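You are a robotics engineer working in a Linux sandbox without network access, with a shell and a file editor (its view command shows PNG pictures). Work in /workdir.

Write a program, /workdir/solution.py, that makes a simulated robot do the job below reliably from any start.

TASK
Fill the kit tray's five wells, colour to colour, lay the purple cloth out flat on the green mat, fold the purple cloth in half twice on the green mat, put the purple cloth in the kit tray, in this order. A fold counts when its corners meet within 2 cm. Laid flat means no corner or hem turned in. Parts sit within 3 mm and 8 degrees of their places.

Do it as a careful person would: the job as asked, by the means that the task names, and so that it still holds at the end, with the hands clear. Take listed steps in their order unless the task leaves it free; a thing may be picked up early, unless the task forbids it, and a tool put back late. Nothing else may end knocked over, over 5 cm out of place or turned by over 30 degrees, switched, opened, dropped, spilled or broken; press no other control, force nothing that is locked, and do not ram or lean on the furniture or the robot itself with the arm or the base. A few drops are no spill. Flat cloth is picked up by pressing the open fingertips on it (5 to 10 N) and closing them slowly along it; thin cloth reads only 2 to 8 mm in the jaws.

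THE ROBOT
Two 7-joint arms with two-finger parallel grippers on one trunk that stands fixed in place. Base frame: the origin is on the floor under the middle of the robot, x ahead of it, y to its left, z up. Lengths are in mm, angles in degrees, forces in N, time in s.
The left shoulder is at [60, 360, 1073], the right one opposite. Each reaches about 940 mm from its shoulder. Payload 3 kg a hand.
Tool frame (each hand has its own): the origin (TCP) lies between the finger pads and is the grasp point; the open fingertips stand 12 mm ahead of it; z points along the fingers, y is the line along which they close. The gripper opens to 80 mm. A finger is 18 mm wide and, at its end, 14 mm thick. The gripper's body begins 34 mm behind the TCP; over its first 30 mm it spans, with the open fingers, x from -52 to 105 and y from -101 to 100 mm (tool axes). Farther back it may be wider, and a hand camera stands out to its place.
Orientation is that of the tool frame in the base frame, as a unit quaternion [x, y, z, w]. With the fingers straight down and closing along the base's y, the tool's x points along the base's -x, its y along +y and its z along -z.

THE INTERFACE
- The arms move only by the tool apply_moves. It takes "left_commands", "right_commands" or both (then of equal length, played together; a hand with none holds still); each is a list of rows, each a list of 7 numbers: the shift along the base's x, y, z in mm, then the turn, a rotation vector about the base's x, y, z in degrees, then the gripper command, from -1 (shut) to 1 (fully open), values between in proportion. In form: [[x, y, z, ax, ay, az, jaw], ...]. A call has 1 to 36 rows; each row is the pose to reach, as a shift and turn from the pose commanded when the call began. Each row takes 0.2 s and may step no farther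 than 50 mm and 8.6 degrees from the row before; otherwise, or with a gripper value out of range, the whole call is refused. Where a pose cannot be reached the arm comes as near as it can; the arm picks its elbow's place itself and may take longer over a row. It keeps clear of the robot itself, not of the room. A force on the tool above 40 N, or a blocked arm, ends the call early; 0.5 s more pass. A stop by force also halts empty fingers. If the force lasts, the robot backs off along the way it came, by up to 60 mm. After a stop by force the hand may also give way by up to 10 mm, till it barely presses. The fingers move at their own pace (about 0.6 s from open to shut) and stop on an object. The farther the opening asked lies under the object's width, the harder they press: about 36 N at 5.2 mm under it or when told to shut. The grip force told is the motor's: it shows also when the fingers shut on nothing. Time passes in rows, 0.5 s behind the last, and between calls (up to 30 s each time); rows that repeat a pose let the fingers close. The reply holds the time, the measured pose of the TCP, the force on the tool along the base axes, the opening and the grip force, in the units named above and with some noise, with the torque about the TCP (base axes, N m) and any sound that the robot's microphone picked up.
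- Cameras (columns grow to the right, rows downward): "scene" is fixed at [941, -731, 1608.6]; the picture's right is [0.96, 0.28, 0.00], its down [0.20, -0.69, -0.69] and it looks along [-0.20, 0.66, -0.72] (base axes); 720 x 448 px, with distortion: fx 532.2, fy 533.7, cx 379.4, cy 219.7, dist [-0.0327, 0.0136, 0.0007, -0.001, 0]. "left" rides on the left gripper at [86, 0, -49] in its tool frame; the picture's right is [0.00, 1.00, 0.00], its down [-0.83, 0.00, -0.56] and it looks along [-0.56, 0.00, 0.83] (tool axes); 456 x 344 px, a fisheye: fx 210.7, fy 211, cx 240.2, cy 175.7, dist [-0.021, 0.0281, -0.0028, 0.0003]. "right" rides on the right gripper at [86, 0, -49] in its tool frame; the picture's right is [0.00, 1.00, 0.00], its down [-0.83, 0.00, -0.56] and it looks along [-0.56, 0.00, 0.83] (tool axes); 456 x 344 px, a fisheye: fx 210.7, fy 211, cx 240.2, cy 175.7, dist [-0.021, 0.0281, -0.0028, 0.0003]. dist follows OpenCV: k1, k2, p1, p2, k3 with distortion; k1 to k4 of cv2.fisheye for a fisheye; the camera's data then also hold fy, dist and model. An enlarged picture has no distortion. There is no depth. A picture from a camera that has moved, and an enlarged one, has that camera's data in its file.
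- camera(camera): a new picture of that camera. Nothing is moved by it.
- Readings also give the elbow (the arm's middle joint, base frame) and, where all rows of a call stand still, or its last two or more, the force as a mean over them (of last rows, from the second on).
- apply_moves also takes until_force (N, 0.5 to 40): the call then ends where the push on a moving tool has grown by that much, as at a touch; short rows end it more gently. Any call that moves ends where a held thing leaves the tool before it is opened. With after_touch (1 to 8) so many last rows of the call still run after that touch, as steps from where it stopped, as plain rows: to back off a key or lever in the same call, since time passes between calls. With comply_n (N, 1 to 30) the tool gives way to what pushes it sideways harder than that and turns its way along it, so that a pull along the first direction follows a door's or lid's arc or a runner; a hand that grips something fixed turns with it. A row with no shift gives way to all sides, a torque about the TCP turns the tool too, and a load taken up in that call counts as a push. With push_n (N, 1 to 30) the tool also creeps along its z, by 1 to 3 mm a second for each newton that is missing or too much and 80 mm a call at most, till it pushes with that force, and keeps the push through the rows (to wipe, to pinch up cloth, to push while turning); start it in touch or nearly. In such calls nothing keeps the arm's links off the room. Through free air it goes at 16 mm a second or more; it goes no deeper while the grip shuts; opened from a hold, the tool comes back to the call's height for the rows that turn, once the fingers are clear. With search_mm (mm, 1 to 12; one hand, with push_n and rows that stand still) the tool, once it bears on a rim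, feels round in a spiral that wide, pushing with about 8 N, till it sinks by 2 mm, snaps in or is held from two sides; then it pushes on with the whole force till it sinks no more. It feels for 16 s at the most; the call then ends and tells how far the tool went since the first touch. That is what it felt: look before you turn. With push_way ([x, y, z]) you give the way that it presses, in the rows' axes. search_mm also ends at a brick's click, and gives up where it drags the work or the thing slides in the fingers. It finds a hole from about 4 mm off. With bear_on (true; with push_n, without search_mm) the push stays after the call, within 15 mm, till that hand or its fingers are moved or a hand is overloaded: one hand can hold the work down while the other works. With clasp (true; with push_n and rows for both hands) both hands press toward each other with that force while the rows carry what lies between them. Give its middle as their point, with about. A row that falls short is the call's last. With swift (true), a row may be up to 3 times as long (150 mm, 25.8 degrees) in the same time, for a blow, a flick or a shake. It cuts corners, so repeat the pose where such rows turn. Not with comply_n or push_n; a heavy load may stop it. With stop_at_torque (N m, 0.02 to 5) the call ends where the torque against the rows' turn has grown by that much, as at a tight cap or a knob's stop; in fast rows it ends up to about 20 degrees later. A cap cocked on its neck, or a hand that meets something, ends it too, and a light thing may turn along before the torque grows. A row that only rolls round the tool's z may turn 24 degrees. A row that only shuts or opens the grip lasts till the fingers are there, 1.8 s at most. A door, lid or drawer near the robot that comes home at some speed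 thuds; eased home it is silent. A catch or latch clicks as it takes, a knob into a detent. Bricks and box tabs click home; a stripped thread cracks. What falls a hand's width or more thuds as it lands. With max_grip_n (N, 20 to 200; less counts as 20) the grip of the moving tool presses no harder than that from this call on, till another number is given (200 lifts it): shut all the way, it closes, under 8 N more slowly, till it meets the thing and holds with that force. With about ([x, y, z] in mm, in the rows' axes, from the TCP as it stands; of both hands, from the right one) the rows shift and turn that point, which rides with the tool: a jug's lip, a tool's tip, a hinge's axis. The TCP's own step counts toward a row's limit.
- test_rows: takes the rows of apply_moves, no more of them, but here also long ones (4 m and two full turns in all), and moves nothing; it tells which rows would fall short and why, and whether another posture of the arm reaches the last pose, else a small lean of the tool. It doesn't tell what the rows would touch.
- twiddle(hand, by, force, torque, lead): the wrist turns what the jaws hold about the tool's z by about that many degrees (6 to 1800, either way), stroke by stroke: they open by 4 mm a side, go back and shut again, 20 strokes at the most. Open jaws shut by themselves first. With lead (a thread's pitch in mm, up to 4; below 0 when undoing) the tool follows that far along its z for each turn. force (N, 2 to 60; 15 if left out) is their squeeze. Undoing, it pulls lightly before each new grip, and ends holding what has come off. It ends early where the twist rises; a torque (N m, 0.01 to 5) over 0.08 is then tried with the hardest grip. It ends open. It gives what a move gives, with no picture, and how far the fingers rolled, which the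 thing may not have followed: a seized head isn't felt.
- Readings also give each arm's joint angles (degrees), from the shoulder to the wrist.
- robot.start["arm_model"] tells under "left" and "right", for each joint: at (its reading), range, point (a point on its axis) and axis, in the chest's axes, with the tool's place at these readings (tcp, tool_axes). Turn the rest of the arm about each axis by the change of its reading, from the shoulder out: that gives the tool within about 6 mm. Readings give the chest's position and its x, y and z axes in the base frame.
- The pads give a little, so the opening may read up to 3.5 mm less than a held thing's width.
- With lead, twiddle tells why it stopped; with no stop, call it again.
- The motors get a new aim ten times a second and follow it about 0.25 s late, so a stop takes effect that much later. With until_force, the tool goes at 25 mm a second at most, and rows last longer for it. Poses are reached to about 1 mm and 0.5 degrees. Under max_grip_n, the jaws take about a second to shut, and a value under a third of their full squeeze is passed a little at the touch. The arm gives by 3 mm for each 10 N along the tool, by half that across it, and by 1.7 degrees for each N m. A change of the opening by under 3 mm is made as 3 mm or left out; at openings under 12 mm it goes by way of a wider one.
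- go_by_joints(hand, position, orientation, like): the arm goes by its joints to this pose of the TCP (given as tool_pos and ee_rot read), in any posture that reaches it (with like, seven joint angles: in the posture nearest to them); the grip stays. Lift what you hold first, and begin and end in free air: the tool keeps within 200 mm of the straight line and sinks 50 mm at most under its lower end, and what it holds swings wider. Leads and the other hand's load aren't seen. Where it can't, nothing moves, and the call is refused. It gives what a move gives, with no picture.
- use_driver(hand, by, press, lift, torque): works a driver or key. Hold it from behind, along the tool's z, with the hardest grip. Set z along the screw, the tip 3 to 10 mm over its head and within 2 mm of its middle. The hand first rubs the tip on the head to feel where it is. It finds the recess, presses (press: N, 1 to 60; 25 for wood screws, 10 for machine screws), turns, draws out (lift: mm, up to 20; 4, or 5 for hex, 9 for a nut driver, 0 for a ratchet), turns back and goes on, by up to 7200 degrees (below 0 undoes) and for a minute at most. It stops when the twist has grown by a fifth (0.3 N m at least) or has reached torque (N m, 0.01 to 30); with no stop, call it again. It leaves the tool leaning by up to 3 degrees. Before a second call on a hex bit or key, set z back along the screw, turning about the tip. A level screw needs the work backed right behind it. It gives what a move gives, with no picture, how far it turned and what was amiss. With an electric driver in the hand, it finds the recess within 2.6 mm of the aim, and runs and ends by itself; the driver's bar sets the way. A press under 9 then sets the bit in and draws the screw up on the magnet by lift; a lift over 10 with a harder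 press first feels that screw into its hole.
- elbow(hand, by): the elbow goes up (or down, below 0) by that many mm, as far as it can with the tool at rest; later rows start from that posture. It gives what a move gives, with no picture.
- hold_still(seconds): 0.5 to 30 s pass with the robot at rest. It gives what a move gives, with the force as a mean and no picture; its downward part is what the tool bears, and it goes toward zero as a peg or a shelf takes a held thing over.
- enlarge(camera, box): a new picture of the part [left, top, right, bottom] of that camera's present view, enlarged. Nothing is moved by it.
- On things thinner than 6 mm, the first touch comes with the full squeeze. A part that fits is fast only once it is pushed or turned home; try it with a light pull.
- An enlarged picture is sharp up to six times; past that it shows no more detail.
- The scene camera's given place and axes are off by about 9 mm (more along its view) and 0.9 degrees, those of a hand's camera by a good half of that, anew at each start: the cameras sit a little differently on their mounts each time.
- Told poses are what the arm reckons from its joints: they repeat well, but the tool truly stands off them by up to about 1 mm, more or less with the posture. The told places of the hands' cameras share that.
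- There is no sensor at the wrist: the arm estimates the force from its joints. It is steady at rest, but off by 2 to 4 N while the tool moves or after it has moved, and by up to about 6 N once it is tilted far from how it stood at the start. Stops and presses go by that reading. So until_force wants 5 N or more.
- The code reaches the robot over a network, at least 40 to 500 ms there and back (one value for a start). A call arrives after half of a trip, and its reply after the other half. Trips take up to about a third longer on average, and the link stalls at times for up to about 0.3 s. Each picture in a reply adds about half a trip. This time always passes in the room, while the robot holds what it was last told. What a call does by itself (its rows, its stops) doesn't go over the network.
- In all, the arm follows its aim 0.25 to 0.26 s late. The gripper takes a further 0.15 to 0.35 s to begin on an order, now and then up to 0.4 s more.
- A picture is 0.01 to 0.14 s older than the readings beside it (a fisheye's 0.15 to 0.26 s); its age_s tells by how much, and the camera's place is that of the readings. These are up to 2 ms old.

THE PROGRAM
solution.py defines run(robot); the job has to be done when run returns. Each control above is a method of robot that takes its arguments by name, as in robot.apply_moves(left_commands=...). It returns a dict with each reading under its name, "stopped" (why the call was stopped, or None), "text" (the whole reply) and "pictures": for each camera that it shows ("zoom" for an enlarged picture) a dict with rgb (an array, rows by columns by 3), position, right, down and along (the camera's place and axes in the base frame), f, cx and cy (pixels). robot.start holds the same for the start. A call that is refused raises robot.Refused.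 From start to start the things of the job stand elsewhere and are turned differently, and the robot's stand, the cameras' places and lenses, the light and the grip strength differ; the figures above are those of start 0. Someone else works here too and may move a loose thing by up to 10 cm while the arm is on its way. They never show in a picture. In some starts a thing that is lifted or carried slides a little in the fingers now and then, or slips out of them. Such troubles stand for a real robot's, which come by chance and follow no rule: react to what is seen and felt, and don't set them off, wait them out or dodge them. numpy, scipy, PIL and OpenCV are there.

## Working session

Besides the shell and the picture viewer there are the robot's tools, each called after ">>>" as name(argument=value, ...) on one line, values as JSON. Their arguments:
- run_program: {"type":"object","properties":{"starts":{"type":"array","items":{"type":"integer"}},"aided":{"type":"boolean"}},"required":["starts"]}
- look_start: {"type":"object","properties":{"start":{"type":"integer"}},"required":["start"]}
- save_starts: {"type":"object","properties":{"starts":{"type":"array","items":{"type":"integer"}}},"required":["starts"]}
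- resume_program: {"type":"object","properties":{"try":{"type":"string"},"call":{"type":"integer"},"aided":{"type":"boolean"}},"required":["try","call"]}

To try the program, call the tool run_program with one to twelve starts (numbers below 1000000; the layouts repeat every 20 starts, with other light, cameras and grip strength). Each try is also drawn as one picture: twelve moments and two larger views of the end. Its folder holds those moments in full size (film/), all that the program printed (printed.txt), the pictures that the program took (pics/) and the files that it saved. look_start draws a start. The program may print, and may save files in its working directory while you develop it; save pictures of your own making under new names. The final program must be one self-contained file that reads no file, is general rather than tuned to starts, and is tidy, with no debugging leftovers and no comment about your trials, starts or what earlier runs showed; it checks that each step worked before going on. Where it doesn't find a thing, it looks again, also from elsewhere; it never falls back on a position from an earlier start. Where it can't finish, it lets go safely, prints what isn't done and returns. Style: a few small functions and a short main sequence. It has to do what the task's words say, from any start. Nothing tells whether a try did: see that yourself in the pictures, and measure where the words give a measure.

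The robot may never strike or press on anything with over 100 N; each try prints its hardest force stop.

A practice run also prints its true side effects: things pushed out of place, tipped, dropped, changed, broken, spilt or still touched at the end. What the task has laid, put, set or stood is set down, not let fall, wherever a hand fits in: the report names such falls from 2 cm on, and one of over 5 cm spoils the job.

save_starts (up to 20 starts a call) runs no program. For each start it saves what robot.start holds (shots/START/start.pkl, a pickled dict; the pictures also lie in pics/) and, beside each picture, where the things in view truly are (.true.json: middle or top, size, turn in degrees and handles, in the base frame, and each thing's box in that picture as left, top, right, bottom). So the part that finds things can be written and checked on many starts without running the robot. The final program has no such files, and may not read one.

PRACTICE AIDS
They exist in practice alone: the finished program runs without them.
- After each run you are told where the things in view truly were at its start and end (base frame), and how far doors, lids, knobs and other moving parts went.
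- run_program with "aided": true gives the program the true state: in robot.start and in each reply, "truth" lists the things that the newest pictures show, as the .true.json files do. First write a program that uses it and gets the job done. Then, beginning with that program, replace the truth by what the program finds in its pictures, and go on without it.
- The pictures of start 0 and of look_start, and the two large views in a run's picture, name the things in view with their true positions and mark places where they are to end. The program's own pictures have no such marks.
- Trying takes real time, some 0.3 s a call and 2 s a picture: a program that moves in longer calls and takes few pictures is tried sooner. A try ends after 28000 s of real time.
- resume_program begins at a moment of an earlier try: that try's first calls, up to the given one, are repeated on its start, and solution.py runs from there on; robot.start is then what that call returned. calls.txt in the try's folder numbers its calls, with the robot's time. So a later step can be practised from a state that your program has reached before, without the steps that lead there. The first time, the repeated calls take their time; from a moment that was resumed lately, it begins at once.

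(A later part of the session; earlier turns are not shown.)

```bash
cd /workdir && wc -l dev/*.py && cat dev/a_base.py
```

```text
   343 dev/a_base.py
   574 dev/b_parts.py
    63 dev/base.py
    75 dev/bot0.py
   406 dev/c_cloth.py
   169 dev/c_try.py
    35 dev/chain.py
    20 dev/col.py
    15 dev/col2.py
    17 dev/dsheet.py
    58 dev/fit1.py
    32 dev/held.py
    10 dev/k2.py
    18 dev/k3.py
    11 dev/k4.py
    38 dev/kin.py
    46 dev/lib0.py
     9 dev/m.py
    11 dev/m_parts.py
     6 dev/m_r.py
    18 dev/mkres.py
     9 dev/mont.py
    12 dev/names.py
    25 dev/off.py
     1 dev/r_tab.py
    19 dev/sheet.py
    19 dev/surv.py
     8 dev/t1.py
    31 dev/t2.py
    15 dev/tr.py
   115 dev/z_dev.py
  2228 total
"""Pack the cleaning kit: five parts into their wells, then the purple cloth laid flat, folded twice and put in."""
from collections import namedtuple
from itertools import product

import cv2
import numpy as np
from scipy.ndimage import gaussian_filter1d, map_coordinates, minimum_filter1d
from scipy.optimize import least_squares
from scipy.spatial.transform import Rotation

HANDS = ("left", "right")
UP = np.array([0.0, 0.0, 1.0])
CAMERA_AHEAD = {"left": 180.0, "right": -180.0}  # the roll that puts a hand's camera on its far side
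LOOK_DOWN = 34.0                                 # the tilt at which that camera looks straight down
PARKED = {"left": [520, 560, 1050, 23, 20, 180], "right": [560, -380, 1050, 0, 20, -180]}
UPRIGHT_ARM = [0, 0, 0, 120, 0, 75, -170]        # joint angles of either arm's usual posture


class Trouble(Exception):
    """A step could not be done."""


# ---------------------------------------------------------------- geometry

def unit(v):
    v = np.asarray(v, float)
    return v / np.linalg.norm(v, axis=-1, keepdims=True)


def dist(a, b):
    return np.linalg.norm(np.asarray(a, float) - b, axis=-1)


def wrap(angle):
    return (angle + 180.0) % 360.0 - 180.0


def bearing(v):
    return float(np.degrees(np.arctan2(v[1], v[0])))


def toward(angle):
    return np.stack([np.cos(np.radians(angle)), np.sin(np.radians(angle))], -1)


def at_height(points, z):
    points = np.asarray(points, float)[..., :2]
    return np.concatenate([points, np.full(points.shape[:-1] + (1,), float(z))], -1)


def raised(pose, rise):
    return np.r_[pose[:2], pose[2] + rise, pose[3:]]


def around(centre, radius):
    """Points on the ball of that radius, to frame a picture."""
    return np.asarray(centre, float) + radius * np.vstack([np.eye(3), -np.eye(3)])


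def attitude(heading, tilt, roll):
    """Fingers down, leaning by tilt toward heading, rolled about their own axis."""
    return Rotation.from_euler("ZYZ", [heading, 180.0 - tilt, roll], degrees=True)


class Frame(namedtuple("Frame", "middle yaw size", defaults=[None])):
    """Level axes on the table, and the rectangle of that size round their origin."""

    def place(self, x, y):
        return self.middle + np.multiply.outer(x, toward(self.yaw)) + np.multiply.outer(y, toward(self.yaw + 90))

    def local(self, points):
        return (np.asarray(points)[..., :2] - self.middle) @ toward(self.yaw + np.array([0, 90])).T

    def corners(self):
        """Near right, far right, far left, near left."""
        return self.place(*(np.array([[-1, -1], [1, -1], [1, 1], [-1, 1]]) * self.size / 2).T)

    def border(self, count=30):
        corners = self.corners()
        return np.linspace(corners, np.roll(corners, -1, 0), count, endpoint=False).reshape(-1, 2)


def fit_frame(rim, guess):
    """The rectangle that most of the rim lies on. A side that does not show is placed by the guessed size."""
    def misses(p, scale):
        gap = np.max(abs(Frame(p[:2], p[2]).local(rim)) - p[3:] / 2, axis=1) / scale
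        return np.r_[np.sign(gap) * np.sqrt(np.log1p(gap ** 2)), (p[3:] - guess.size) / 8]

    p = np.r_[guess.middle, guess.yaw, guess.size]
    for scale in (15.0, 5.0, 2.0):
        p = least_squares(misses, p, args=(scale,), max_nfev=30).x
    return Frame(p[:2], p[2], p[3:])


def rectangle(rim, expected):
    """The rectangle on a rim, in the turn that is nearest to the expected one."""
    middle, size, angle = cv2.minAreaRect(np.float32(rim))
    turns = 2 if np.ptp(expected.size) > 40 else 4  # how often in a full turn it looks the same
    angle += 90 * (np.argmax(size) != np.argmax(expected.size))
    return fit_frame(rim, Frame(middle, expected.yaw + wrap(turns * (angle - expected.yaw)) / turns, expected.size))


# ---------------------------------------------------------------- pictures

HUES = {"red": (-14, 13, 0.38), "orange": (11, 29, 0.55), "yellow": (34, 60, 0.56), "green": (90, 175, 0.2),
        "blue": (198, 240, 0.27), "purple": (247, 310, 0.2)}  # hue from, hue to, least saturation
MAT_TINT = np.array([0.68, 1.0, 0.80])


class View:
    """A picture with its camera model; mount corrects the camera's told place, gain its colour cast."""

    def __init__(self, pic, mount, gain):
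        self.pic, self.gain = pic, gain
        axes = np.array([pic["right"], pic["down"], pic["along"]], float).T
        self.origin = np.array(pic["position"], float) + axes @ mount[:3]
        self.axes = axes @ Rotation.from_rotvec(mount[3:], degrees=True).as_matrix()
        self.K = np.array([[pic["f"], 0, pic["cx"]], [0, pic.get("fy", pic["f"]), pic["cy"]], [0, 0, 1.0]])
        self.fisheye = pic.get("model") == "fisheye"
        self.lens = np.array(pic.get("dist", np.zeros(5)), float)
        self.size = np.array(np.shape(pic["rgb"])[1::-1])

    def on_plane(self, pixels, z):
        undistort = cv2.fisheye.undistortPoints if self.fisheye else cv2.undistortPoints
        flat = undistort(np.asarray(pixels, float).reshape(-1, 1, 2), self.K, self.lens).reshape(-1, 2)
        rays = np.c_[flat, np.ones(len(flat))] @ self.axes.T
        return self.origin + rays * (z - self.origin[2]) / np.minimum(rays[:, 2:], -1e-3)

    def pixels(self, points):
        local = (np.asarray(points, float) - self.origin) @ self.axes
        flat = local[..., :2] / np.maximum(local[..., 2:], 1e-3)
        r = np.maximum(np.linalg.norm(flat, axis=-1, keepdims=True), 1e-9)
        if self.fisheye:
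            a = np.arctan(r)
            flat = flat * a * (1 + sum(k * a ** (2 * i + 2) for i, k in enumerate(self.lens))) / r
        else:
            flat = flat * (1 + self.lens[0] * r ** 2 + self.lens[1] * r ** 4)
        return flat * np.diag(self.K)[:2] + self.K[:2, 2]

    def sample(self, image, points):
        """The values of image where those points show."""
        px = self.pixels(points)
        return map_coordinates(image.astype(np.float32), [px[..., 1], px[..., 0]], order=1)

    def colours(self, blur=0.8):
        rgb = np.asarray(self.pic["rgb"], np.float32) * np.float32(self.gain / 255)
        return cv2.GaussianBlur(rgb, (0, 0), blur) + 1e-3

    def mask(self, colour):
        """Where that colour shows; "mat" and "pot" are the bluer and the purer green."""
        rgb = self.colours(1.3 if colour in ("mat", "pot") else 0.8)
        hue, saturation, value = cv2.split(cv2.cvtColor(rgb, cv2.COLOR_RGB2HSV))
        low, high, least = HUES.get(colour, HUES["green"])
        mask = ((hue - low) % 360 < high - low) & (saturation > least) & (saturation * value > 0.035)
        if colour in ("mat", "pot"):
            mask &= (rgb[..., 2] < 0.93 * MAT_TINT[2] * rgb[..., 1]) == (colour == "pot")
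        return mask.astype(np.uint8)


def blobs(mask, least=20):
    """The connected patches of a mask, largest first."""
    count, labels, stats, _ = cv2.connectedComponentsWithStats(mask)
    order = sorted(range(1, count), key=lambda k: -stats[k, cv2.CC_STAT_AREA])
    return [(labels == k).astype(np.uint8) for k in order if stats[k, cv2.CC_STAT_AREA] >= least]


def rim_of(mask):
    contours = cv2.findContours(mask, cv2.RETR_EXTERNAL, cv2.CHAIN_APPROX_NONE)[0]
    return max(contours, key=len)[:, 0].astype(float)


# ---------------------------------------------------------------- the robot

class Rig:
    """The two arms and their cameras. A pose is [x, y, z, heading, tilt, roll, opening]."""

    def __init__(self, robot):
        self.robot, self.reading = robot, robot.start
        self.angles = {h: self.read_angles(h, np.zeros(3)) for h in HANDS}
        self.opening = {h: float(self.reading[h + "_width"]) for h in HANDS}
        self.mount = {h: np.zeros(6) for h in HANDS}
        self.gain = {h: np.ones(3) for h in HANDS}
        chest = np.array(self.reading["chest position"], float)
        self.shoulder = {h: chest + robot.start["arm_model"][h]["point"][0] for h in HANDS}
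        self.lens = {h: self.in_tool_frame(h, robot.start["pictures"][h]) for h in HANDS}
        self.table = 740.0  # a first guess, measured along with the cameras' mounts

    def read_angles(self, hand, near):
        back = self.turn(hand).inv()
        return least_squares(lambda a: np.r_[(attitude(*a) * back).as_rotvec(degrees=True), (a - near) / 30], near).x

    def in_tool_frame(self, hand, pic):
        back = self.turn(hand).inv()
        axes = {k: back.apply(np.array(pic[k], float)) for k in ("right", "down", "along")}
        return dict(pic, position=back.apply(pic["position"] - self.at(hand)), **axes)

    def at(self, hand):
        return np.array(self.reading[hand + "_tool_pos"], float)

    def turn(self, hand):
        return Rotation.from_quat(self.reading[hand + "_ee_rot"])

    def pose(self, hand):
        return np.r_[self.at(hand), self.angles[hand], self.opening[hand]]

    def width(self, hand):
        return self.reading[hand + "_width"]

    def radial(self, hand, point):
        return bearing(np.asarray(point)[:2] - self.shoulder[hand][:2])

    def spare_reach(self, hand, pose):
        """How much farther the wrist could stretch from the shoulder at this pose."""
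        along = attitude(*pose[3:6]).apply(UP)
        out = np.asarray(pose[:3], float) - 207 * along - self.shoulder[hand]
        return 716 - np.linalg.norm(out - 88 * unit(out - (out @ along) * along))

    def rows(self, hand, path):
        back = self.turn(hand).inv()
        return [np.r_[p[:3] - self.at(hand), (attitude(*p[3:6]) * back).as_rotvec(degrees=True),
                      np.clip(p[6] / 40 - 1, -1, 1)].tolist() for p in np.asarray(path, float)]

    def paths(self, ways, step=45.0, rest=0):
        """Rows that take each hand through its waypoints, easing in and out. What a waypoint leaves out stays."""
        knots = {}
        for hand, way in ways.items():
            points = [self.pose(hand)]
            for point in way:
                points.append(np.r_[point, points[-1][len(point):]])
            knots[hand] = np.array(points)
        legs = [np.diff(points, axis=0) for points in knots.values()]
        cost = np.max([np.maximum(dist(d[:, :3], 0) / step, np.abs(d[:, 3:6]).sum(1) / 7.5) for d in legs], axis=0)
        clock = np.r_[0, np.cumsum(np.maximum(cost, 1e-3))]
        count = int(np.ceil(clock[-1]))
        pace = np.r_[1, 2, np.full(count - 2, 3), 2, 1] if count > 2 else np.ones(count)
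        times = np.r_[np.cumsum(pace) / pace.sum(), np.ones(rest)] * clock[-1]
        return {h: np.array([np.interp(times, clock, column) for column in points.T]).T for h, points in knots.items()}

    def can_reach(self, hand, *way):
        path = self.paths({hand: way})[hand]
        rows = self.rows(hand, path[::-(len(path) // 36 + 1)][::-1])
        return "every row is in reach" in self.robot.test_rows(**{hand + "_commands": rows})["text"]

    def play(self, paths, **options):
        """Runs the hands through their rows of poses; tells why they did not get there, if so."""
        for first in range(0, len(next(iter(paths.values()))), 36):
            piece = {h: np.array(path[first:first + 36], float) for h, path in paths.items()}
            commands = {h + "_commands": self.rows(h, path) for h, path in piece.items()}
            self.reading = self.robot.apply_moves(**commands, **options)
            why = self.reading["stopped"] or next((key for key in self.reading if "out of reach" in key), None)
            for hand, path in piece.items():
                near = min(path[::-1, 3:6], key=lambda a: (attitude(*a) * self.turn(hand).inv()).magnitude())
                self.angles[hand] = self.read_angles(hand, near) if why else path[-1, 3:6]
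                self.opening[hand] = path[-1, 6]
            if why:
                return why
        return None

    def move(self, ways, step=45.0, rest=0, **options):
        return self.play(self.paths(ways, step, rest), **options)

    def go(self, hand, *way, **options):
        return self.move({hand: way}, **options)

    def swing(self, hand, pose, posture):
        """Takes a hand through free air to a pose, with its joints as near to that posture as they can be."""
        try:
            self.reading = self.robot.go_by_joints(hand=hand, position=[float(v) for v in pose[:3]], like=posture,
                                                   orientation=attitude(*pose[3:6]).as_quat().tolist())
            self.angles[hand] = self.read_angles(hand, np.array(pose[3:6], float))
        except self.robot.Refused:
            log("swing refused")  #D
            self.go(hand, pose[:6])

    def park(self, *hands):
        for hand in hands:
            if self.at(hand)[2] < self.table + 160:
                self.go(hand, at_height(self.at(hand), self.table + 170))
            if dist(self.pose(hand)[:6], PARKED[hand]) > 10:
                self.swing(hand, PARKED[hand], UPRIGHT_ARM)

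    def free_hand(self, place):
        """The hand that serves that place; the other one goes out of its way."""
        hand, other = HANDS if place[1] > -20 else HANDS[::-1]
        self.park(other)
        return hand

    def upright(self, hand, point, yaw, most_tilt=0):
        """Fingers down at point, closing across yaw; they lean outward only as far as the reach asks."""
        out = self.radial(hand, point)
        roll = wrap(out - yaw - 0.3 * CAMERA_AHEAD[hand]) + 0.3 * CAMERA_AHEAD[hand]
        tilts = (t for t in range(0, most_tilt, 2) if self.spare_reach(hand, np.r_[point, out, t, 0]) > 15)
        return np.r_[point, out, next(tilts, most_tilt), roll]

    def touch_down(self, hand, pose):
        """Comes down on something at a pose; tells whether the fingers met it there."""
        return (not self.go(hand, raised(pose, 90), raised(pose, 45))
                and self.go(hand, raised(pose, -6), step=5, until_force=5) and dist(self.at(hand), pose[:3]) < 25)

    def jaws(self, hands, opening, rows=4, **options):
        return self.play({h: [np.r_[self.pose(h)[:6], opening]] * rows for h in hands}, **options)

    def view(self, hand, pic):
        return View(pic, self.mount[hand], self.gain[hand])

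    def look(self, hand):
        return self.view(hand, self.robot.camera(camera=hand)["pictures"][hand])

    def overview(self):
        return View(self.robot.camera(camera="scene")["pictures"]["scene"], np.zeros(6), np.ones(3))

    def zoom(self, hand, points):
        """An enlarged picture from the hand's camera that takes in those points."""
        lens, turn = self.lens[hand], self.turn(hand)
        axes = {k: turn.apply(lens[k]) for k in ("right", "down", "along")}
        whole = self.view(hand, dict(lens, position=self.at(hand) + turn.apply(lens["position"]), **axes))
        px = whole.pixels(np.reshape(points, (-1, 3)))
        low = np.clip(px.min(0) - 3, 0, whole.size - 30)
        high = np.clip(px.max(0) + 3, low + 30, whole.size)
        reply = self.robot.enlarge(camera=hand, box=[int(v) for v in (*low, *high)])
        return self.view(hand, reply["pictures"]["zoom"])

    def eye_pose(self, hand, eye, heading, tilt=LOOK_DOWN):
        """The pose that brings the hand's camera to that place."""
        angles = [heading, tilt, CAMERA_AHEAD[hand]]
        return np.r_[eye - attitude(*angles).apply(self.lens[hand]["position"]), angles]

    def look_over(self, hand, centre, radius):
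        """A picture of the table round centre, from straight above or as nearly so as the arm reaches."""
        out = self.radial(hand, centre)
        pose = self.eye_pose(hand, at_height(centre, self.table + max(270, 1.55 * radius)), out, 20)
        pose[:2] += 1.2 * min(0, self.spare_reach(hand, pose) - 20) * toward(out)
        self.go(hand, np.r_[pose, 80], rest=1)
        return self.zoom(hand, at_height(centre + radius * toward(np.arange(0, 360, 45)), self.table))

    def balance(self, hand):
        """Takes the colour cast out of a camera's pictures by the mat's green."""
        self.gain[hand] = np.ones(3)
        view = self.look(hand)
        green = view.colours()[view.mask("green") > 0]
        if len(green) > 2000:
            self.gain[hand] = MAT_TINT / np.median(green / green[:, 1:2], axis=0)
```

```bash
cd /workdir && cat dev/b_parts.py
```

```text
# ---------------------------------------------------------------- the tray

# A part is a solid of revolution. Its coloured pieces and its dark top are convex lists of (height, radius).
# It is gripped at the height grip with the hand leaning by tilt, and goes in after the parts named in after.
Part = namedtuple("Part", "colour side ring grip tilt after pieces top")
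PARTS = [
    Part("green", -14, 20.35, 40, 36, (), [[(0, 17.7), (31, 18.1), (44.5, 18.1), (46, 16.5)]], []),
    Part("orange", 75, 23.25, 46, 40, (), [[(0, 20), (25, 21), (48, 16), (59, 6)]], [(59, 5.6), (88, 2)]),
    Part("blue", 29, 17.3, 65, 36, ("green", "orange"),
         [[(0, 14.7), (28, 15.1), (68, 15.1), (74, 9.3)], [(74, 9.3), (100, 9.3)]], []),
    Part("red", -85, 10.35, 46, 30, (), [[(0, 7.9), (50, 8)]], [(50.5, 7.3), (64, 7.3), (66, 5)]),
    Part("yellow", -53, 13.35, 70, 32, ("green", "red"), [[(0, 10.9), (50, 10.9), (55, 9)]],
         [(55, 8.5), (76, 12), (83, 9)]),
]
FLOOR, RING, WALL = 4.0, 21.0, 26.0  # heights in the tray over the table


class Tray(Frame):
    """Its x runs from the cloth's compartment to the row of wells."""

    def well(self, part):
        return self.place(95.75, part.side)

    def box(self):
        return Frame(self.middle, self.yaw, np.array([256.0, 208.0]))


def search_tray(view, z, low, high, grain=1.5):
    """Slides and turns the pattern of five coloured rings over that part of the table."""
    grid = np.stack(np.meshgrid(np.arange(low[0], high[0], grain), np.arange(low[1], high[1], grain)), -1)
    r = np.hypot(*np.mgrid[-20:21, -20:21]) * grain
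    fits = []
    for part in PARTS:
        ring, beside = abs(r - part.ring) < 1.6, abs(abs(r - part.ring) - 5.5) < 1.0
        found = view.sample(view.mask(part.colour), at_height(grid, z))
        fit = cv2.filter2D(found, -1, np.float32(ring / ring.sum() - beside / beside.sum()))
        fits.append(cv2.dilate(np.maximum(fit, 0), np.ones((2, 2))))
    best = (0.0, None)
    for yaw in np.arange(-180.0, 180.0, 2.0):
        shifts = [np.c_[np.eye(2), -part.side * toward(yaw + 90) / grain] for part in PARTS]
        score = sum(cv2.warpAffine(fit, shift, fit.shape[::-1]) for fit, shift in zip(fits, shifts))
        if score.max() > max(best[0], 1.0):
            row = grid[np.unravel_index(score.argmax(), score.shape)]
            best = (score.max(), Tray(row - 95.75 * toward(yaw), yaw))
    return best[1]


def ring_centre(view, part, guess, z):
    """The middle of a well's ring near guess, or None where no whole ring shows."""
    rgb, centre = view.colours(), np.array(guess, float)
    chroma = (rgb.max(2) - rgb.min(2)) * cv2.dilate(view.mask(part.colour), np.ones((5, 5)))
    spokes = toward(np.arange(0, 360, 7.5))
    for span in (7.0, 4.0, 3.0):
        radii = part.ring + np.linspace(-span, span, 41)
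        weight = view.sample(chroma, at_height(centre + spokes[:, None] * radii[:, None], z))
        weight = np.maximum(weight - 0.5 * weight.max(1, keepdims=True), 0)
        seen = weight.max(1) > 0.015
        if seen.sum() < 30:
            return None
        ridge = centre + spokes[seen] * (weight[seen] @ radii / weight[seen].sum(1))[:, None]
        fit = least_squares(lambda p: dist(ridge, p[:2]) - p[2], [*centre, part.ring], loss="cauchy", f_scale=0.3)
        centre = fit.x[:2]
    return centre if np.sum(abs(fit.fun) < 0.4) > 28 and abs(fit.x[2] / part.ring - 1) < 0.15 else None


def frame_wells(rig, hand, tray):
    return rig.zoom(hand, at_height(tray.place(np.array([60, 60, 130, 130]), np.array([-110, 110] * 2)),
                                    rig.table + RING))


def find_tray(rig):
    """Looks for the tray from one place after another."""
    for eye in ([720, -160], [680, 40], [740, -380], [560, -160]):
        rig.go("right", rig.eye_pose("right", np.r_[eye, rig.table + 340], rig.radial("right", eye)), rest=1)
        rig.balance("right")
        low, high = np.add(eye, [-200, -260]), np.add(eye, [300, 260])
        view = rig.zoom("right", at_height([low, high], rig.table))
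        tray = search_tray(view, rig.table + RING, low, high)
        if tray:
            return tray
    raise Trouble("the kit tray was not found")


def calibrate(rig, hand, tray, poses):
    """Fits the camera's mount, the table's height and the tray's place to views of the rings from those poses."""
    shots = []
    for pose in poses:
        rig.go(hand, pose, rest=1)
        if hand == "left" and not shots:
            rig.balance(hand)
        view, z = frame_wells(rig, hand, tray), rig.table + RING
        near = search_tray(view, z, tray.place(95.75, 0) - 130, tray.place(95.75, 0) + 130)
        rings = [(part, ring_centre(view, part, near.well(part), z)) for part in PARTS] if near else []
        rings = [(part, centre) for part, centre in rings if centre is not None]
        if len(rings) >= 4:
            shots.append((view.pic, [part for part, _ in rings], view.pixels(at_height([c for _, c in rings], z))))

    def misses(p):
        model = Tray(p[7:9], p[9])
        gaps = [View(pic, p[:6], 1).on_plane(px, p[6] + RING)[:, :2] - [model.well(part) for part in parts]
                for pic, parts, px in shots]
        return np.r_[np.concatenate(gaps).ravel() / 0.3, p[:3] / 4, p[3:6] / 0.5]

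    if len(shots) < 3:
        return None
    fit = least_squares(misses, np.r_[np.zeros(6), rig.table, tray.middle, tray.yaw])
    log("calib", hand, fit.x, np.abs(fit.fun[:-6]).max() * .3, len(shots))  #D
    if np.abs(fit.fun[:-6]).max() > 5:
        return None
    rig.mount[hand], rig.table = fit.x[:6], fit.x[6]
    return Tray(fit.x[7:9], fit.x[9])


def measure_tray(rig):
    """Finds the tray and calibrates both hands' cameras on it."""
    for _ in range(3):
        tray = find_tray(rig)
        for hand, other, side in (("left", "right", -1), ("right", "left", 1)):
            rig.park(other)
            row = at_height(tray.place(95.75, 0), rig.table)
            out = rig.radial(hand, row)
            poses = [rig.eye_pose(hand, row + np.r_[-back * toward(out + side * turn), height], out + side * turn, tilt)
                     for back, height, turn, tilt in ((70, 310, 0, 55), (45, 250, 40, 28), (25, 230, 0, 22),
                                                      (55, 230, -35, 44))]
            tray = calibrate(rig, hand, tray, poses)
            if not tray:
                rig.park(hand)
                break
        else:
            return tray
    raise Trouble("the tray's wells could not be measured")


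def inspect_tray(rig, tray):
    """Where the tray stands now, by its dark outline, and the parts that show in their wells."""
    rig.park("left")
    eye = at_height(tray.middle - 110 * toward(rig.radial("right", tray.middle)), rig.table + 320)
    rig.go("right", np.r_[rig.eye_pose("right", eye, rig.radial("right", eye), LOOK_DOWN + 15), 80], rest=1)
    view = rig.zoom("right", around(at_height(tray.middle, rig.table), 220))
    brightness, length = view.colours().max(2), tray.box().size[0]
    for patch in blobs(np.uint8(brightness < 0.55 * np.percentile(brightness, 75)), 5000):
        rim = view.on_plane(rim_of(patch), rig.table + WALL)[:, :2]
        box = rectangle(rim, tray.box())
        seen = Tray(box.place((length - box.size[0]) / 2, 0), box.yaw)  # parts may hide the far wall
        fits = np.mean(dist(seen.box().border()[:, None], rim).min(1) < 3) > 0.6
        log("tray", seen.middle - tray.middle, seen.yaw - tray.yaw, box.size, np.mean(dist(seen.box().border()[:, None], rim).min(1) < 3))  #D
        if fits and dist(seen.box().corners(), tray.box().corners()).min() > 6:
            tray = seen
    bodies = [np.linspace(*(np.r_[tray.well(part) - 6 * toward(tray.yaw), rig.table + FLOOR + height]
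                            for height in (26, part.pieces[0][-1][0] - 12)), 15) for part in PARTS]
    log("wells", [view.sample(part_mask(view, part), body).mean() for part, body in zip(PARTS, bodies)]); save("tray", np.array(view.pic["rgb"]))  #D
    return tray, [part for part, body in zip(PARTS, bodies) if view.sample(part_mask(view, part), body).mean() > 0.6]


# ---------------------------------------------------------------- seeing the parts

Stance = namedtuple("Stance", "foot axis")
STANDING, LYING = (20, 20, 0.2, 0.1, 0.1, 0.1), (20, 20, 0.2, 0.1, 0.1, 30)
HELD, SLIPPING = (3, 3, 0.1, 3, 3, 0.1), (3, 3, 10, 3, 3, 0.1)
VIEWPOINTS = [([790, -110], [610, -160]), ([730, -330], [610, -170]), ([700, 60], [620, -120]),
              ([720, -30], [630, 110]), ([540, 130], [680, 100]), ([620, 0], [770, 0]), ([600, -200], [770, -160]),
              ([560, -420], [720, -400]), ([700, -560], [720, -380])]  # where the camera goes, and what it looks at


def skin(profile, stance, count=32):
    """Points on the circles of a profile."""
    side = unit(np.cross(stance.axis, [0.31, 0.57, 0.76]))
    spokes = toward(np.arange(count) * 360 / count) @ [side, np.cross(stance.axis, side)]
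    return np.vstack([stance.foot + height * stance.axis + radius * spokes for height, radius in profile])


def whole_profile(part):
    return np.array(sum(part.pieces, []) + part.top, float)


def outside(view, profile, stance, px):
    """By how many pixels px lie outside the outline of a convex piece."""
    points = view.pixels(skin(profile, stance))
    hull = points[cv2.convexHull(np.float32(points), returnPoints=False)[:, 0]]
    normals = unit((np.roll(hull, -1, 0) - hull) @ [[0, -1], [1, 0]] + 1e-9)
    return (px @ normals.T - (hull * normals).sum(1)).max(1)


def outside_colour(view, part, stance, px):
    gap = np.min([outside(view, piece, stance, px) for piece in part.pieces], axis=0)
    hides = part.top and (view.origin - stance.foot) @ stance.axis > part.top[0][0]
    return np.maximum(gap, -outside(view, part.top, stance, px)) if hides else gap


def part_mask(view, part):
    return cv2.morphologyEx(view.mask("pot" if part.colour == "green" else part.colour), cv2.MORPH_OPEN,
                            np.ones((3, 3)))


def fit_part(view, part, blob, guess, slack):
    """Fits a part's outline to a patch of its colour. slack: how far it may shift (mm) and turn (degrees)."""
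    inner = 0.5 if slack in (STANDING, LYING) else 1.0  # the table's glare eats into a patch
    px, slack = rim_of(blob), np.array(slack, float)
    px = px[np.all((px > 1) & (px < view.size - 2), axis=1)]
    px = px[::max(1, len(px) // 200)]
    pivot = guess.foot + part.grip * guess.axis
    grain = (pivot - view.origin) @ view.axes[:, 2] / view.K[0, 0]

    def stance(p):
        axis = Rotation.from_rotvec(p[3:] * slack[3:], degrees=True).apply(guess.axis)
        return Stance(pivot + p[:3] * slack[:3] - part.grip * axis, axis)

    def misses(p, scale):
        gap = (outside_colour(view, part, stance(p), px) + 0.5) * grain / scale
        return np.r_[np.where(gap > 0, 1, -inner) * np.sqrt(np.log1p(gap ** 2)), p]

    p = np.zeros(6)
    for scale in (4.0, 1.5, max(0.4, grain)):
        p = least_squares(misses, p, args=(scale,), max_nfev=15).x
    return stance(p)


def agreement(view, part, patches, stance):
    """How well one of the patches fills the outline of a part with that stance, from 0 to 1."""
    box = view.pixels(skin(whole_profile(part), stance))
    low, high = np.clip([box.min(0), box.max(0) + 1], 0, view.size).astype(int)
    px = np.mgrid[low[0]:high[0], low[1]:high[1]].reshape(2, -1).T
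    px = px[outside_colour(view, part, stance, px) < 0.5]
    shared = [int(patch[px[:, 1], px[:, 0]].sum()) for patch in patches]
    return max([both / (len(px) + int(patch.sum()) - both) for both, patch in zip(shared, patches)], default=0)


def likely_stances(view, part, patches, table):
    """How the part could stand or lie on the table to give one of these patches."""
    length, radius = np.max(sum(part.pieces, []), axis=0)
    for patch in patches:
        px = np.argwhere(patch)[:, ::-1]
        spots = view.on_plane(px, table + radius)
        if radius < 2 * dist(spots, spots.mean(0)).max() < 4 * length:
            foot = at_height(view.on_plane(px.mean(0), table + 0.6 * length)[0], table)
            yield fit_part(view, part, patch, Stance(foot, UP), STANDING)
            axis = np.linalg.svd(spots - spots.mean(0), full_matrices=False)[2][0]
            for way in (axis, -axis):
                yield fit_part(view, part, patch, Stance(spots.mean(0) - way * length / 2, way), LYING)


def lies(stance):
    return stance.axis[2] < 0.5


def top_cue(view, part, stance):
    """How much the end of a lying part that is taken for its top looks it: a dark tip, or a cap of deeper colour."""
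    rgb = np.log(view.colours())

    def tone(low, high, aside=0):
        points = stance.foot + np.outer(np.linspace(low, high, 9), stance.axis) + aside * np.cross(UP, stance.axis)
        return np.array([view.sample(rgb[..., k], points) for k in range(3)])

    length = whole_profile(part)[-1, 0]
    if part.top:
        tip = part.top[0][0] + 3, length - 3
        return min(abs(tone(*tip) - tone(*tip, aside)).mean() for aside in (-18, 18))
    return np.ptp(tone(length - 9, length - 3), axis=0).mean() - np.ptp(tone(3, 12), axis=0).mean()


def refit(rig, part, guess, slack):
    """A close look at a part that is thought to have that stance, and how well it agrees."""
    view = rig.zoom("right", [around(guess.foot + h * guess.axis, r + 12) for h, r in whole_profile(part)])
    wanted = np.zeros(view.size[::-1], np.uint8)
    cv2.fillConvexPoly(wanted, cv2.convexHull(np.int32(view.pixels(skin(whole_profile(part), guess)))), 1)
    blob = max(blobs(part_mask(view, part)), key=lambda b: np.sum(b & wanted), default=None)
    if blob is None or not np.any(blob & wanted):
        return guess, 0.0
    stance = fit_part(view, part, blob, guess, slack)
    log("refit", part.colour, stance.foot - guess.foot, stance.axis, agreement(view, part, [blob], stance), top_cue(view, part, stance) if slack == LYING else ""); sketch(view, part, stance, blob)  #D
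    return stance, agreement(view, part, [blob], stance) + (top_cue(view, part, stance) if slack == LYING else 0)


def examine(rig, part, stance):
    """A lying part's stance as seen from right above, which also tells its top from its foot."""
    length = part.pieces[-1][-1][0]
    rig.look_over("right", (stance.foot + length / 2 * stance.axis)[:2], 60)
    ways = stance, Stance(stance.foot + length * stance.axis, -stance.axis)
    return max((refit(rig, part, way, LYING) for way in ways), key=lambda fit: fit[1])[0]


def survey(rig, parts):
    """Where the loose parts are: a stance counts once it fits the pictures from two places."""
    seen, guesses, found = {p.colour: [] for p in parts}, {p.colour: [] for p in parts}, {}
    for height, (eye, target) in product((270, 235), VIEWPOINTS):
        heading = rig.radial("right", eye)
        lean = np.degrees(np.arctan2(np.subtract(target, eye) @ toward(heading), height))
        pose = rig.eye_pose("right", np.r_[eye, rig.table + height], heading, LOOK_DOWN + 0.6 * lean)
< truncated lines 290-291 >
..., 0], 100) for y in (-130, 0, 130)])
        for part in (part for part in parts if part.colour not in found):
            patches = blobs(part_mask(view, part))[:5]
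            seen[part.colour].append((view, patches))
            guesses[part.colour] += likely_stances(view, part, patches, rig.table)
            scores = [sorted([0] + [agreement(v, part, ps, guess) for v, ps in seen[part.colour]])[-2:]
                      for guess in guesses[part.colour]]
            best = max(zip(scores, guesses[part.colour]), key=lambda pair: np.prod(pair[0]), default=None)
            if best and best[0][0] > 0.38 and best[0][1] > 0.5:
                found[part.colour] = best[1]
                log("found", part.colour, best[1].foot, best[1].axis, np.array(best[0]))  #D
        if len(found) == len(parts):
            break
    for part in parts:
        if part.colour in found and lies(found[part.colour]):
            found[part.colour] = examine(rig, part, found[part.colour])
            log("lying", part.colour, *found[part.colour], part_truth(part))  #D
    return found


# ---------------------------------------------------------------- moving the parts

Move = namedtuple("Move", "gap part take put")  # the hand's clearance at the part, and its poses there and at the well
WAIST = 0.6  # a lying part is first taken at this share of its grip height


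def home(rig, tray, part):
    return Stance(at_height(tray.well(part), rig.table + FLOOR), UP)


def solid_points(part, stance):
    heights, radii = whole_profile(part).T
    steps = np.linspace(0, heights[-1], 12)
    return skin(list(zip(steps, np.interp(steps, heights, radii))) + [(heights[-1], 0)], stance, 12)


def obstacles(rig, tray, stances, without):
    solids = [solid_points(part, stances[part.colour]) for part in PARTS
              if part.colour in stances and part is not without]
    return np.vstack(solids + [at_height(tray.box().border(), rig.table + WALL)])


def clearance(pose, points):
    """The least gap between the hand at that pose and those points."""
    local = attitude(*pose[3:6]).inv().apply(points - pose[:3])
    local[:, 1] = abs(local[:, 1])
    gap = pose[6] / 2
    boxes = np.array([[[-9, gap, -10], [9, gap + 14, 12]], [[-11, gap, -34], [11, gap + 28, -10]],
                      [[-52, -1, -160], [38, 101, -34]], [[0, -1, -160], [105, 30, -34]]])  # fingertip, finger, body, camera
    over = np.maximum(boxes[:, :1] - local, local - boxes[:, 1:])
    return np.min(dist(np.maximum(over, 0), 0) + np.minimum(over.max(-1), 0))


def headroom(pose, points):
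    return min(clearance(raised(pose, rise), points) for rise in (0, 15, 30, 50))


def grips(rig, point, tilt, opening, points):
    """Leaning poses at that point, the best first."""
    out = rig.radial("right", point)
    poses = [np.r_[point, out + turn, tilt, CAMERA_AHEAD["right"], opening] for turn in range(-130, 51, 5)]
    poses = [pose for pose in poses if rig.spare_reach("right", pose) > 6]
    return sorted(poses, key=lambda pose: 0.03 * abs(pose[3] - out) - min(headroom(pose, points), 12))


def girth(part, height):
    """The width that the fingers meet at that height of a part."""
    heights, radii = whole_profile(part).T
    return 2 * np.interp(np.linspace(height - 12, height + 6, 7), heights, radii).max()


def plan_move(rig, tray, stances, part):
    """How to take a part and, if it stands, how to put it in its well."""
    stance, points = stances[part.colour], obstacles(rig, tray, stances, part)
    if lies(stance):
        point = at_height(stance.foot + WAIST * part.grip * stance.axis, max(stance.foot[2], rig.table + 15))
        takes = [np.r_[rig.upright("right", point, bearing(stance.axis) + flip, 20), girth(part, WAIST * part.grip) + 12]
                 for flip in (0, 180)]
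        moves = [Move(headroom(take, points), part, take, None) for take in takes if -215 < take[5] < 105]
        return max(moves, key=lambda move: move.gap)
    width = girth(part, part.grip)
    puts = grips(rig, home(rig, tray, part).foot + part.grip * UP, part.tilt, width + 9, points)
    for take in grips(rig, stance.foot + part.grip * UP, part.tilt, width + 16, points)[:12]:
        for put in puts[:5:2]:
            if rig.can_reach("right", raised(take, 100), take, raised(take, 100), raised(put, 60), put):
                return Move(headroom(take, points), part, take, put)
    return Move(-np.inf, part, None, None)


def first_clear(rig, tray, stances, parts):
    """The move of the first of those parts that the hand gets at freely; failing that, the least tight one."""
    moves = [Move(-np.inf, None, None, None)]
    for part in parts:
        if moves[-1].gap < 4:
            moves.append(plan_move(rig, tray, stances, part))
    return max(moves, key=lambda move: move.gap)


def carry_rise(part, take, put, points):
    """The least lift at which the hand and the part pass over everything on the way."""
    for rise in range(40, 130, 10):
        poses = np.linspace(raised(take, rise), np.r_[put[:2], take[2] + rise, put[3:]], 25)[:-5]
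        under = [points[dist(points[:, :2], pose[:2]) < part.ring + 10, 2].max(initial=0) for pose in poses]
        if max(under) < take[2] - part.grip + rise - 22 and min(clearance(pose, points) for pose in poses) > 10:
            break
    return rise


def grasp(rig, pose, width):
    """Comes down to a pose and shuts the fingers; tells whether something that wide is in them."""
    if not rig.go("right", np.r_[at_height(pose, min(rig.at("right")[2], rig.table + 135)), pose[3:]], raised(pose, 25), step=35):
        rig.go("right", pose, step=8, until_force=9)
    if dist(rig.at("right"), pose[:3]) < 7:
        rig.jaws(["right"], 0, rows=7, max_grip_n=25)
        if abs(rig.width("right") - width) < 7:
            return True
    rig.jaws(["right"], pose[6])
    rig.go("right", at_height(rig.at("right"), rig.table + 160), step=30)
    return False


def pick(rig, part, stance, pose):
    """Grips a standing part after a last close look; tells whether it is in the fingers."""
    if rig.go("right", np.r_[pose[:2] + 35 * toward(pose[3]), rig.table + 150, pose[3:6], 80], rest=1):
        return False
    seen, quality = refit(rig, part, stance, STANDING)
    return (quality > 0.3 and dist(seen.foot, stance.foot) < 7
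            and grasp(rig, np.r_[at_height(seen.foot, rig.table + part.grip), pose[3:]], girth(part, part.grip)))


def let_go(rig):
    rig.jaws(["right"], rig.width("right") + 9)
    back = rig.at("right") + np.r_[-30 * toward(rig.angles["right"][0]), 50]
    rig.go("right", back, at_height(back, rig.table + 170), step=25)


def lower(rig, pose, top):
    """Carries the held part at the height top to a pose and lowers it till it touches; tells whether it did."""
    rig.jaws(["right"], 0, rows=2)
    way = at_height(rig.at("right"), top), np.r_[at_height(pose, top), pose[3:6]], raised(pose, 25)[:3]
    return (rig.width("right") > 5 and not rig.go("right", *way, step=30)
            and rig.go("right", raised(pose, -6)[:3], step=5, until_force=6) and rig.width("right") > 5)


def insert(rig, tray, part):
    """Sets the held part into its well, by the seen places of its foot and of the ring; tells whether it sat down."""
    z, well, drop = rig.table + RING, tray.well(part), part.grip
    for _ in range(5):
        rig.go("right", at_height(well - 65 * toward(tray.yaw), z + 25 + drop), rest=1)
        if rig.width("right") < 5:
            return False
        hangs = rig.at("right")[2] - refit(rig, part, Stance(rig.at("right") - drop * UP, UP), SLIPPING)[0].foot[2]
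        drop = hangs if abs(hangs - drop) > 5 else drop
        held, quality = refit(rig, part, Stance(rig.at("right") - drop * UP, UP), HELD)
        heading, tilt, _ = rig.angles["right"]
        lean = np.degrees(np.arcsin(held.axis[:2] @ toward(heading)))
        if abs(lean) > 4:
            rig.go("right", np.r_[rig.at("right"), heading, tilt + lean])
            continue
        foot = held.foot - rig.at("right")
        ring = ring_centre(rig.zoom("right", around(at_height(well, z), 40)), part, well, z)
        log("ring", ring, well, "foot", foot, held.axis)  #D
        if quality < 0.5 or ring is None:
            return False
        rig.go("right", at_height(ring, z + 25) - foot, at_height(ring, z + 18) - foot, step=25, rest=1)
        rig.go("right", at_height(ring, rig.table + FLOOR - 6) - foot, step=5, until_force=7)
        depth = z - (rig.at("right") + foot)[2]
        log("depth", depth)  #D
        if depth > 6:
            return True
        drop += max(0.0, -1 - depth)  # it stands on the rim, which shows how far it hangs from the fingers
        rig.go("right", rig.at("right") + 25 * UP, step=15)
    return False


def bare_places(rig):
    """Places on the mat that have nothing near them, the nearest to the right arm first."""
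    view = rig.look_over("right", np.array([670.0, 120.0]), 200)
    mat = cv2.morphologyEx(view.mask("mat"), cv2.MORPH_CLOSE, np.ones((9, 9)))
    places = np.mgrid[560:790:15, 0:250:15].reshape(2, -1).T
    places = places[view.sample(mat, at_height(places[:, None] + 42 * toward(np.arange(0, 360, 15)), rig.table)).min(1) > 0.5]
    osave(rig, view, "bare", [670, 120], 200, marks=places)  #D
    if not len(places):
        raise Trouble("there is no room on the mat to set a part down")
    return places[np.argsort(dist(places, rig.shoulder["right"][:2]))]


def seat(rig, tray, stances, move):
    """Takes a standing part to its well; where it will not go in, it is put back."""
    part, put = move.part, move.put
    if pick(rig, part, stances[part.colour], move.take):
        take = rig.pose("right")
        rise = carry_rise(part, take, put, obstacles(rig, tray, stances, part))
        over = np.r_[put[:2] - 65 * toward(tray.yaw), take[2] + rise, put[3:6]]
        forced_drop(rig, part, take, rise, over)  #D
        if rig.go("right", raised(take, rise), over, step=30) or not insert(rig, tray, part):
            lower(rig, take, take[2] + max(rise, 70))
        let_go(rig)


def set_aside(rig, tray, stances, move):
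    """Puts a standing part that is in the way far out on the mat."""
    part, points = move.part, obstacles(rig, tray, stances, move.part)
    poses = [np.r_[place, rig.table + part.grip, rig.radial("right", place), move.take[4:]] for place in bare_places(rig)]
    put = max((pose for pose in poses if rig.spare_reach("right", pose) > 25),
              key=lambda pose: pose[0] + 10 * min(headroom(pose, points), 12))
    log("aside", part.colour, put)  #D
    if pick(rig, part, stances[part.colour], move.take):
        lower(rig, put, put[2] + carry_rise(part, rig.pose("right"), put, points))
        let_go(rig)


def plan_righting(rig, part, place, heading):
    """Three poses at a place on the mat: over a part that lies along heading, leaning over its top, and with it upright."""
    height = max(16.0, whole_profile(part)[:, 1].max())
    neck = place + (1 - WAIST) * part.grip * toward(heading)
    rest = [CAMERA_AHEAD["right"], girth(part, WAIST * part.grip) + 16]
    return (np.r_[place, rig.table + height, heading, 0, rest], np.r_[neck, rig.table + height, heading, -24, rest],
            np.r_[neck, rig.table + part.grip, heading, 66, rest])


def stand_up(rig, tray, stances, move):
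    """Lays a fallen part on the mat, takes it anew from over its top and swings it upright."""
    part, take, points = move.part, move.take, obstacles(rig, tray, stances, move.part)
    plans = (plan_righting(rig, part, place, rig.radial("right", place) - turn)
             for place, turn in product(bare_places(rig), (60, 80)))
    for flat, leaning, upright in plans:
        if (all(headroom(pose, points) > 8 and rig.spare_reach("right", pose) > 10 for pose in (flat, leaning, upright))
                and rig.can_reach("right", raised(leaning, 90), leaning, raised(leaning, 90), raised(upright, 60), upright)):
            break
    else:
        raise Trouble(f"there is no room to stand the {part.colour} part up")
    lay = rig.upright("right", flat[:3], take[3] - take[5] + flat[3] - bearing(stances[part.colour].axis))
    log("righting", take, lay, leaning)  #D
    rig.go("right", np.r_[at_height(take, rig.table + 160), take[3:]])
    if grasp(rig, take, girth(part, WAIST * part.grip)):
        laid = lower(rig, lay, rig.table + 135)
        rig.jaws(["right"], flat[6])
        rig.go("right", rig.at("right") + 110 * UP, step=25)
        if laid and grasp(rig, leaning, girth(part, part.grip)):
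            lower(rig, upright, upright[2] + 45)
            snap(rig, "up", upright[:2], 120, 100)  #D
        let_go(rig)


def roll_clear(rig, tray, stances, move):
    """Rolls a lying part under the shut fingertips, away from what leaves no room for a finger beside it."""
    part, stance, points = move.part, stances[move.part.colour], obstacles(rig, tray, stances, move.part)
    across = np.r_[toward(bearing(stance.axis) + 90), np.zeros(5)]
    way = max((across, -across), key=lambda way: headroom(move.take + 25 * way, points))
    top = np.r_[at_height(move.take, stance.foot[2] + girth(part, WAIST * part.grip) / 2 + 12), move.take[3:6], 0]
    shift = next((shift for shift in range(-9, 9, 3) if headroom(top + shift * way, points) > 2), 9)
    log("roll", top, way[:2], shift)  #D
    if rig.touch_down("right", top + shift * way):
        rig.go("right", rig.at("right") + 2 * (13 - shift) * way[:3], step=3)
    rig.go("right", at_height(rig.at("right"), rig.table + 160), step=25)


def fill_wells(rig):
    """Seats one part after another, each time by a fresh look at the table. Gives the tray."""
    tray = measure_tray(rig)
    for _ in range(20):
        tray, seated = inspect_tray(rig, tray)
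        todo = [part for part in PARTS if part not in seated]
        if not todo:
            return tray
        stances = {**survey(rig, todo), **{part.colour: home(rig, tray, part) for part in seated}}
        loose = [part for part in todo if part.colour in stances]
        waiting = [part for part in loose if not lies(stances[part.colour]) and any(p.colour in part.after for p in todo)]
        move = first_clear(rig, tray, stances, [part for part in loose if part not in waiting])
        log("plan", move.part and move.part.colour, move.take, move.gap, move.put)  #D
        if move.take is None:
            break
        blockers = [part for part in waiting if headroom(move.take, solid_points(part, stances[part.colour])) < 2]
        aside = first_clear(rig, tray, stances, blockers)
        if aside.gap > 0:
            set_aside(rig, tray, stances, aside)
        elif lies(stances[move.part.colour]):
            (stand_up if move.gap > 1 else roll_clear)(rig, tray, stances, move)
        elif move.gap > -3:
            seat(rig, tray, stances, move)
        else:
            break
    raise Trouble("these parts could not be found, got at or seated: " + ", ".join(part.colour for part in todo))
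```

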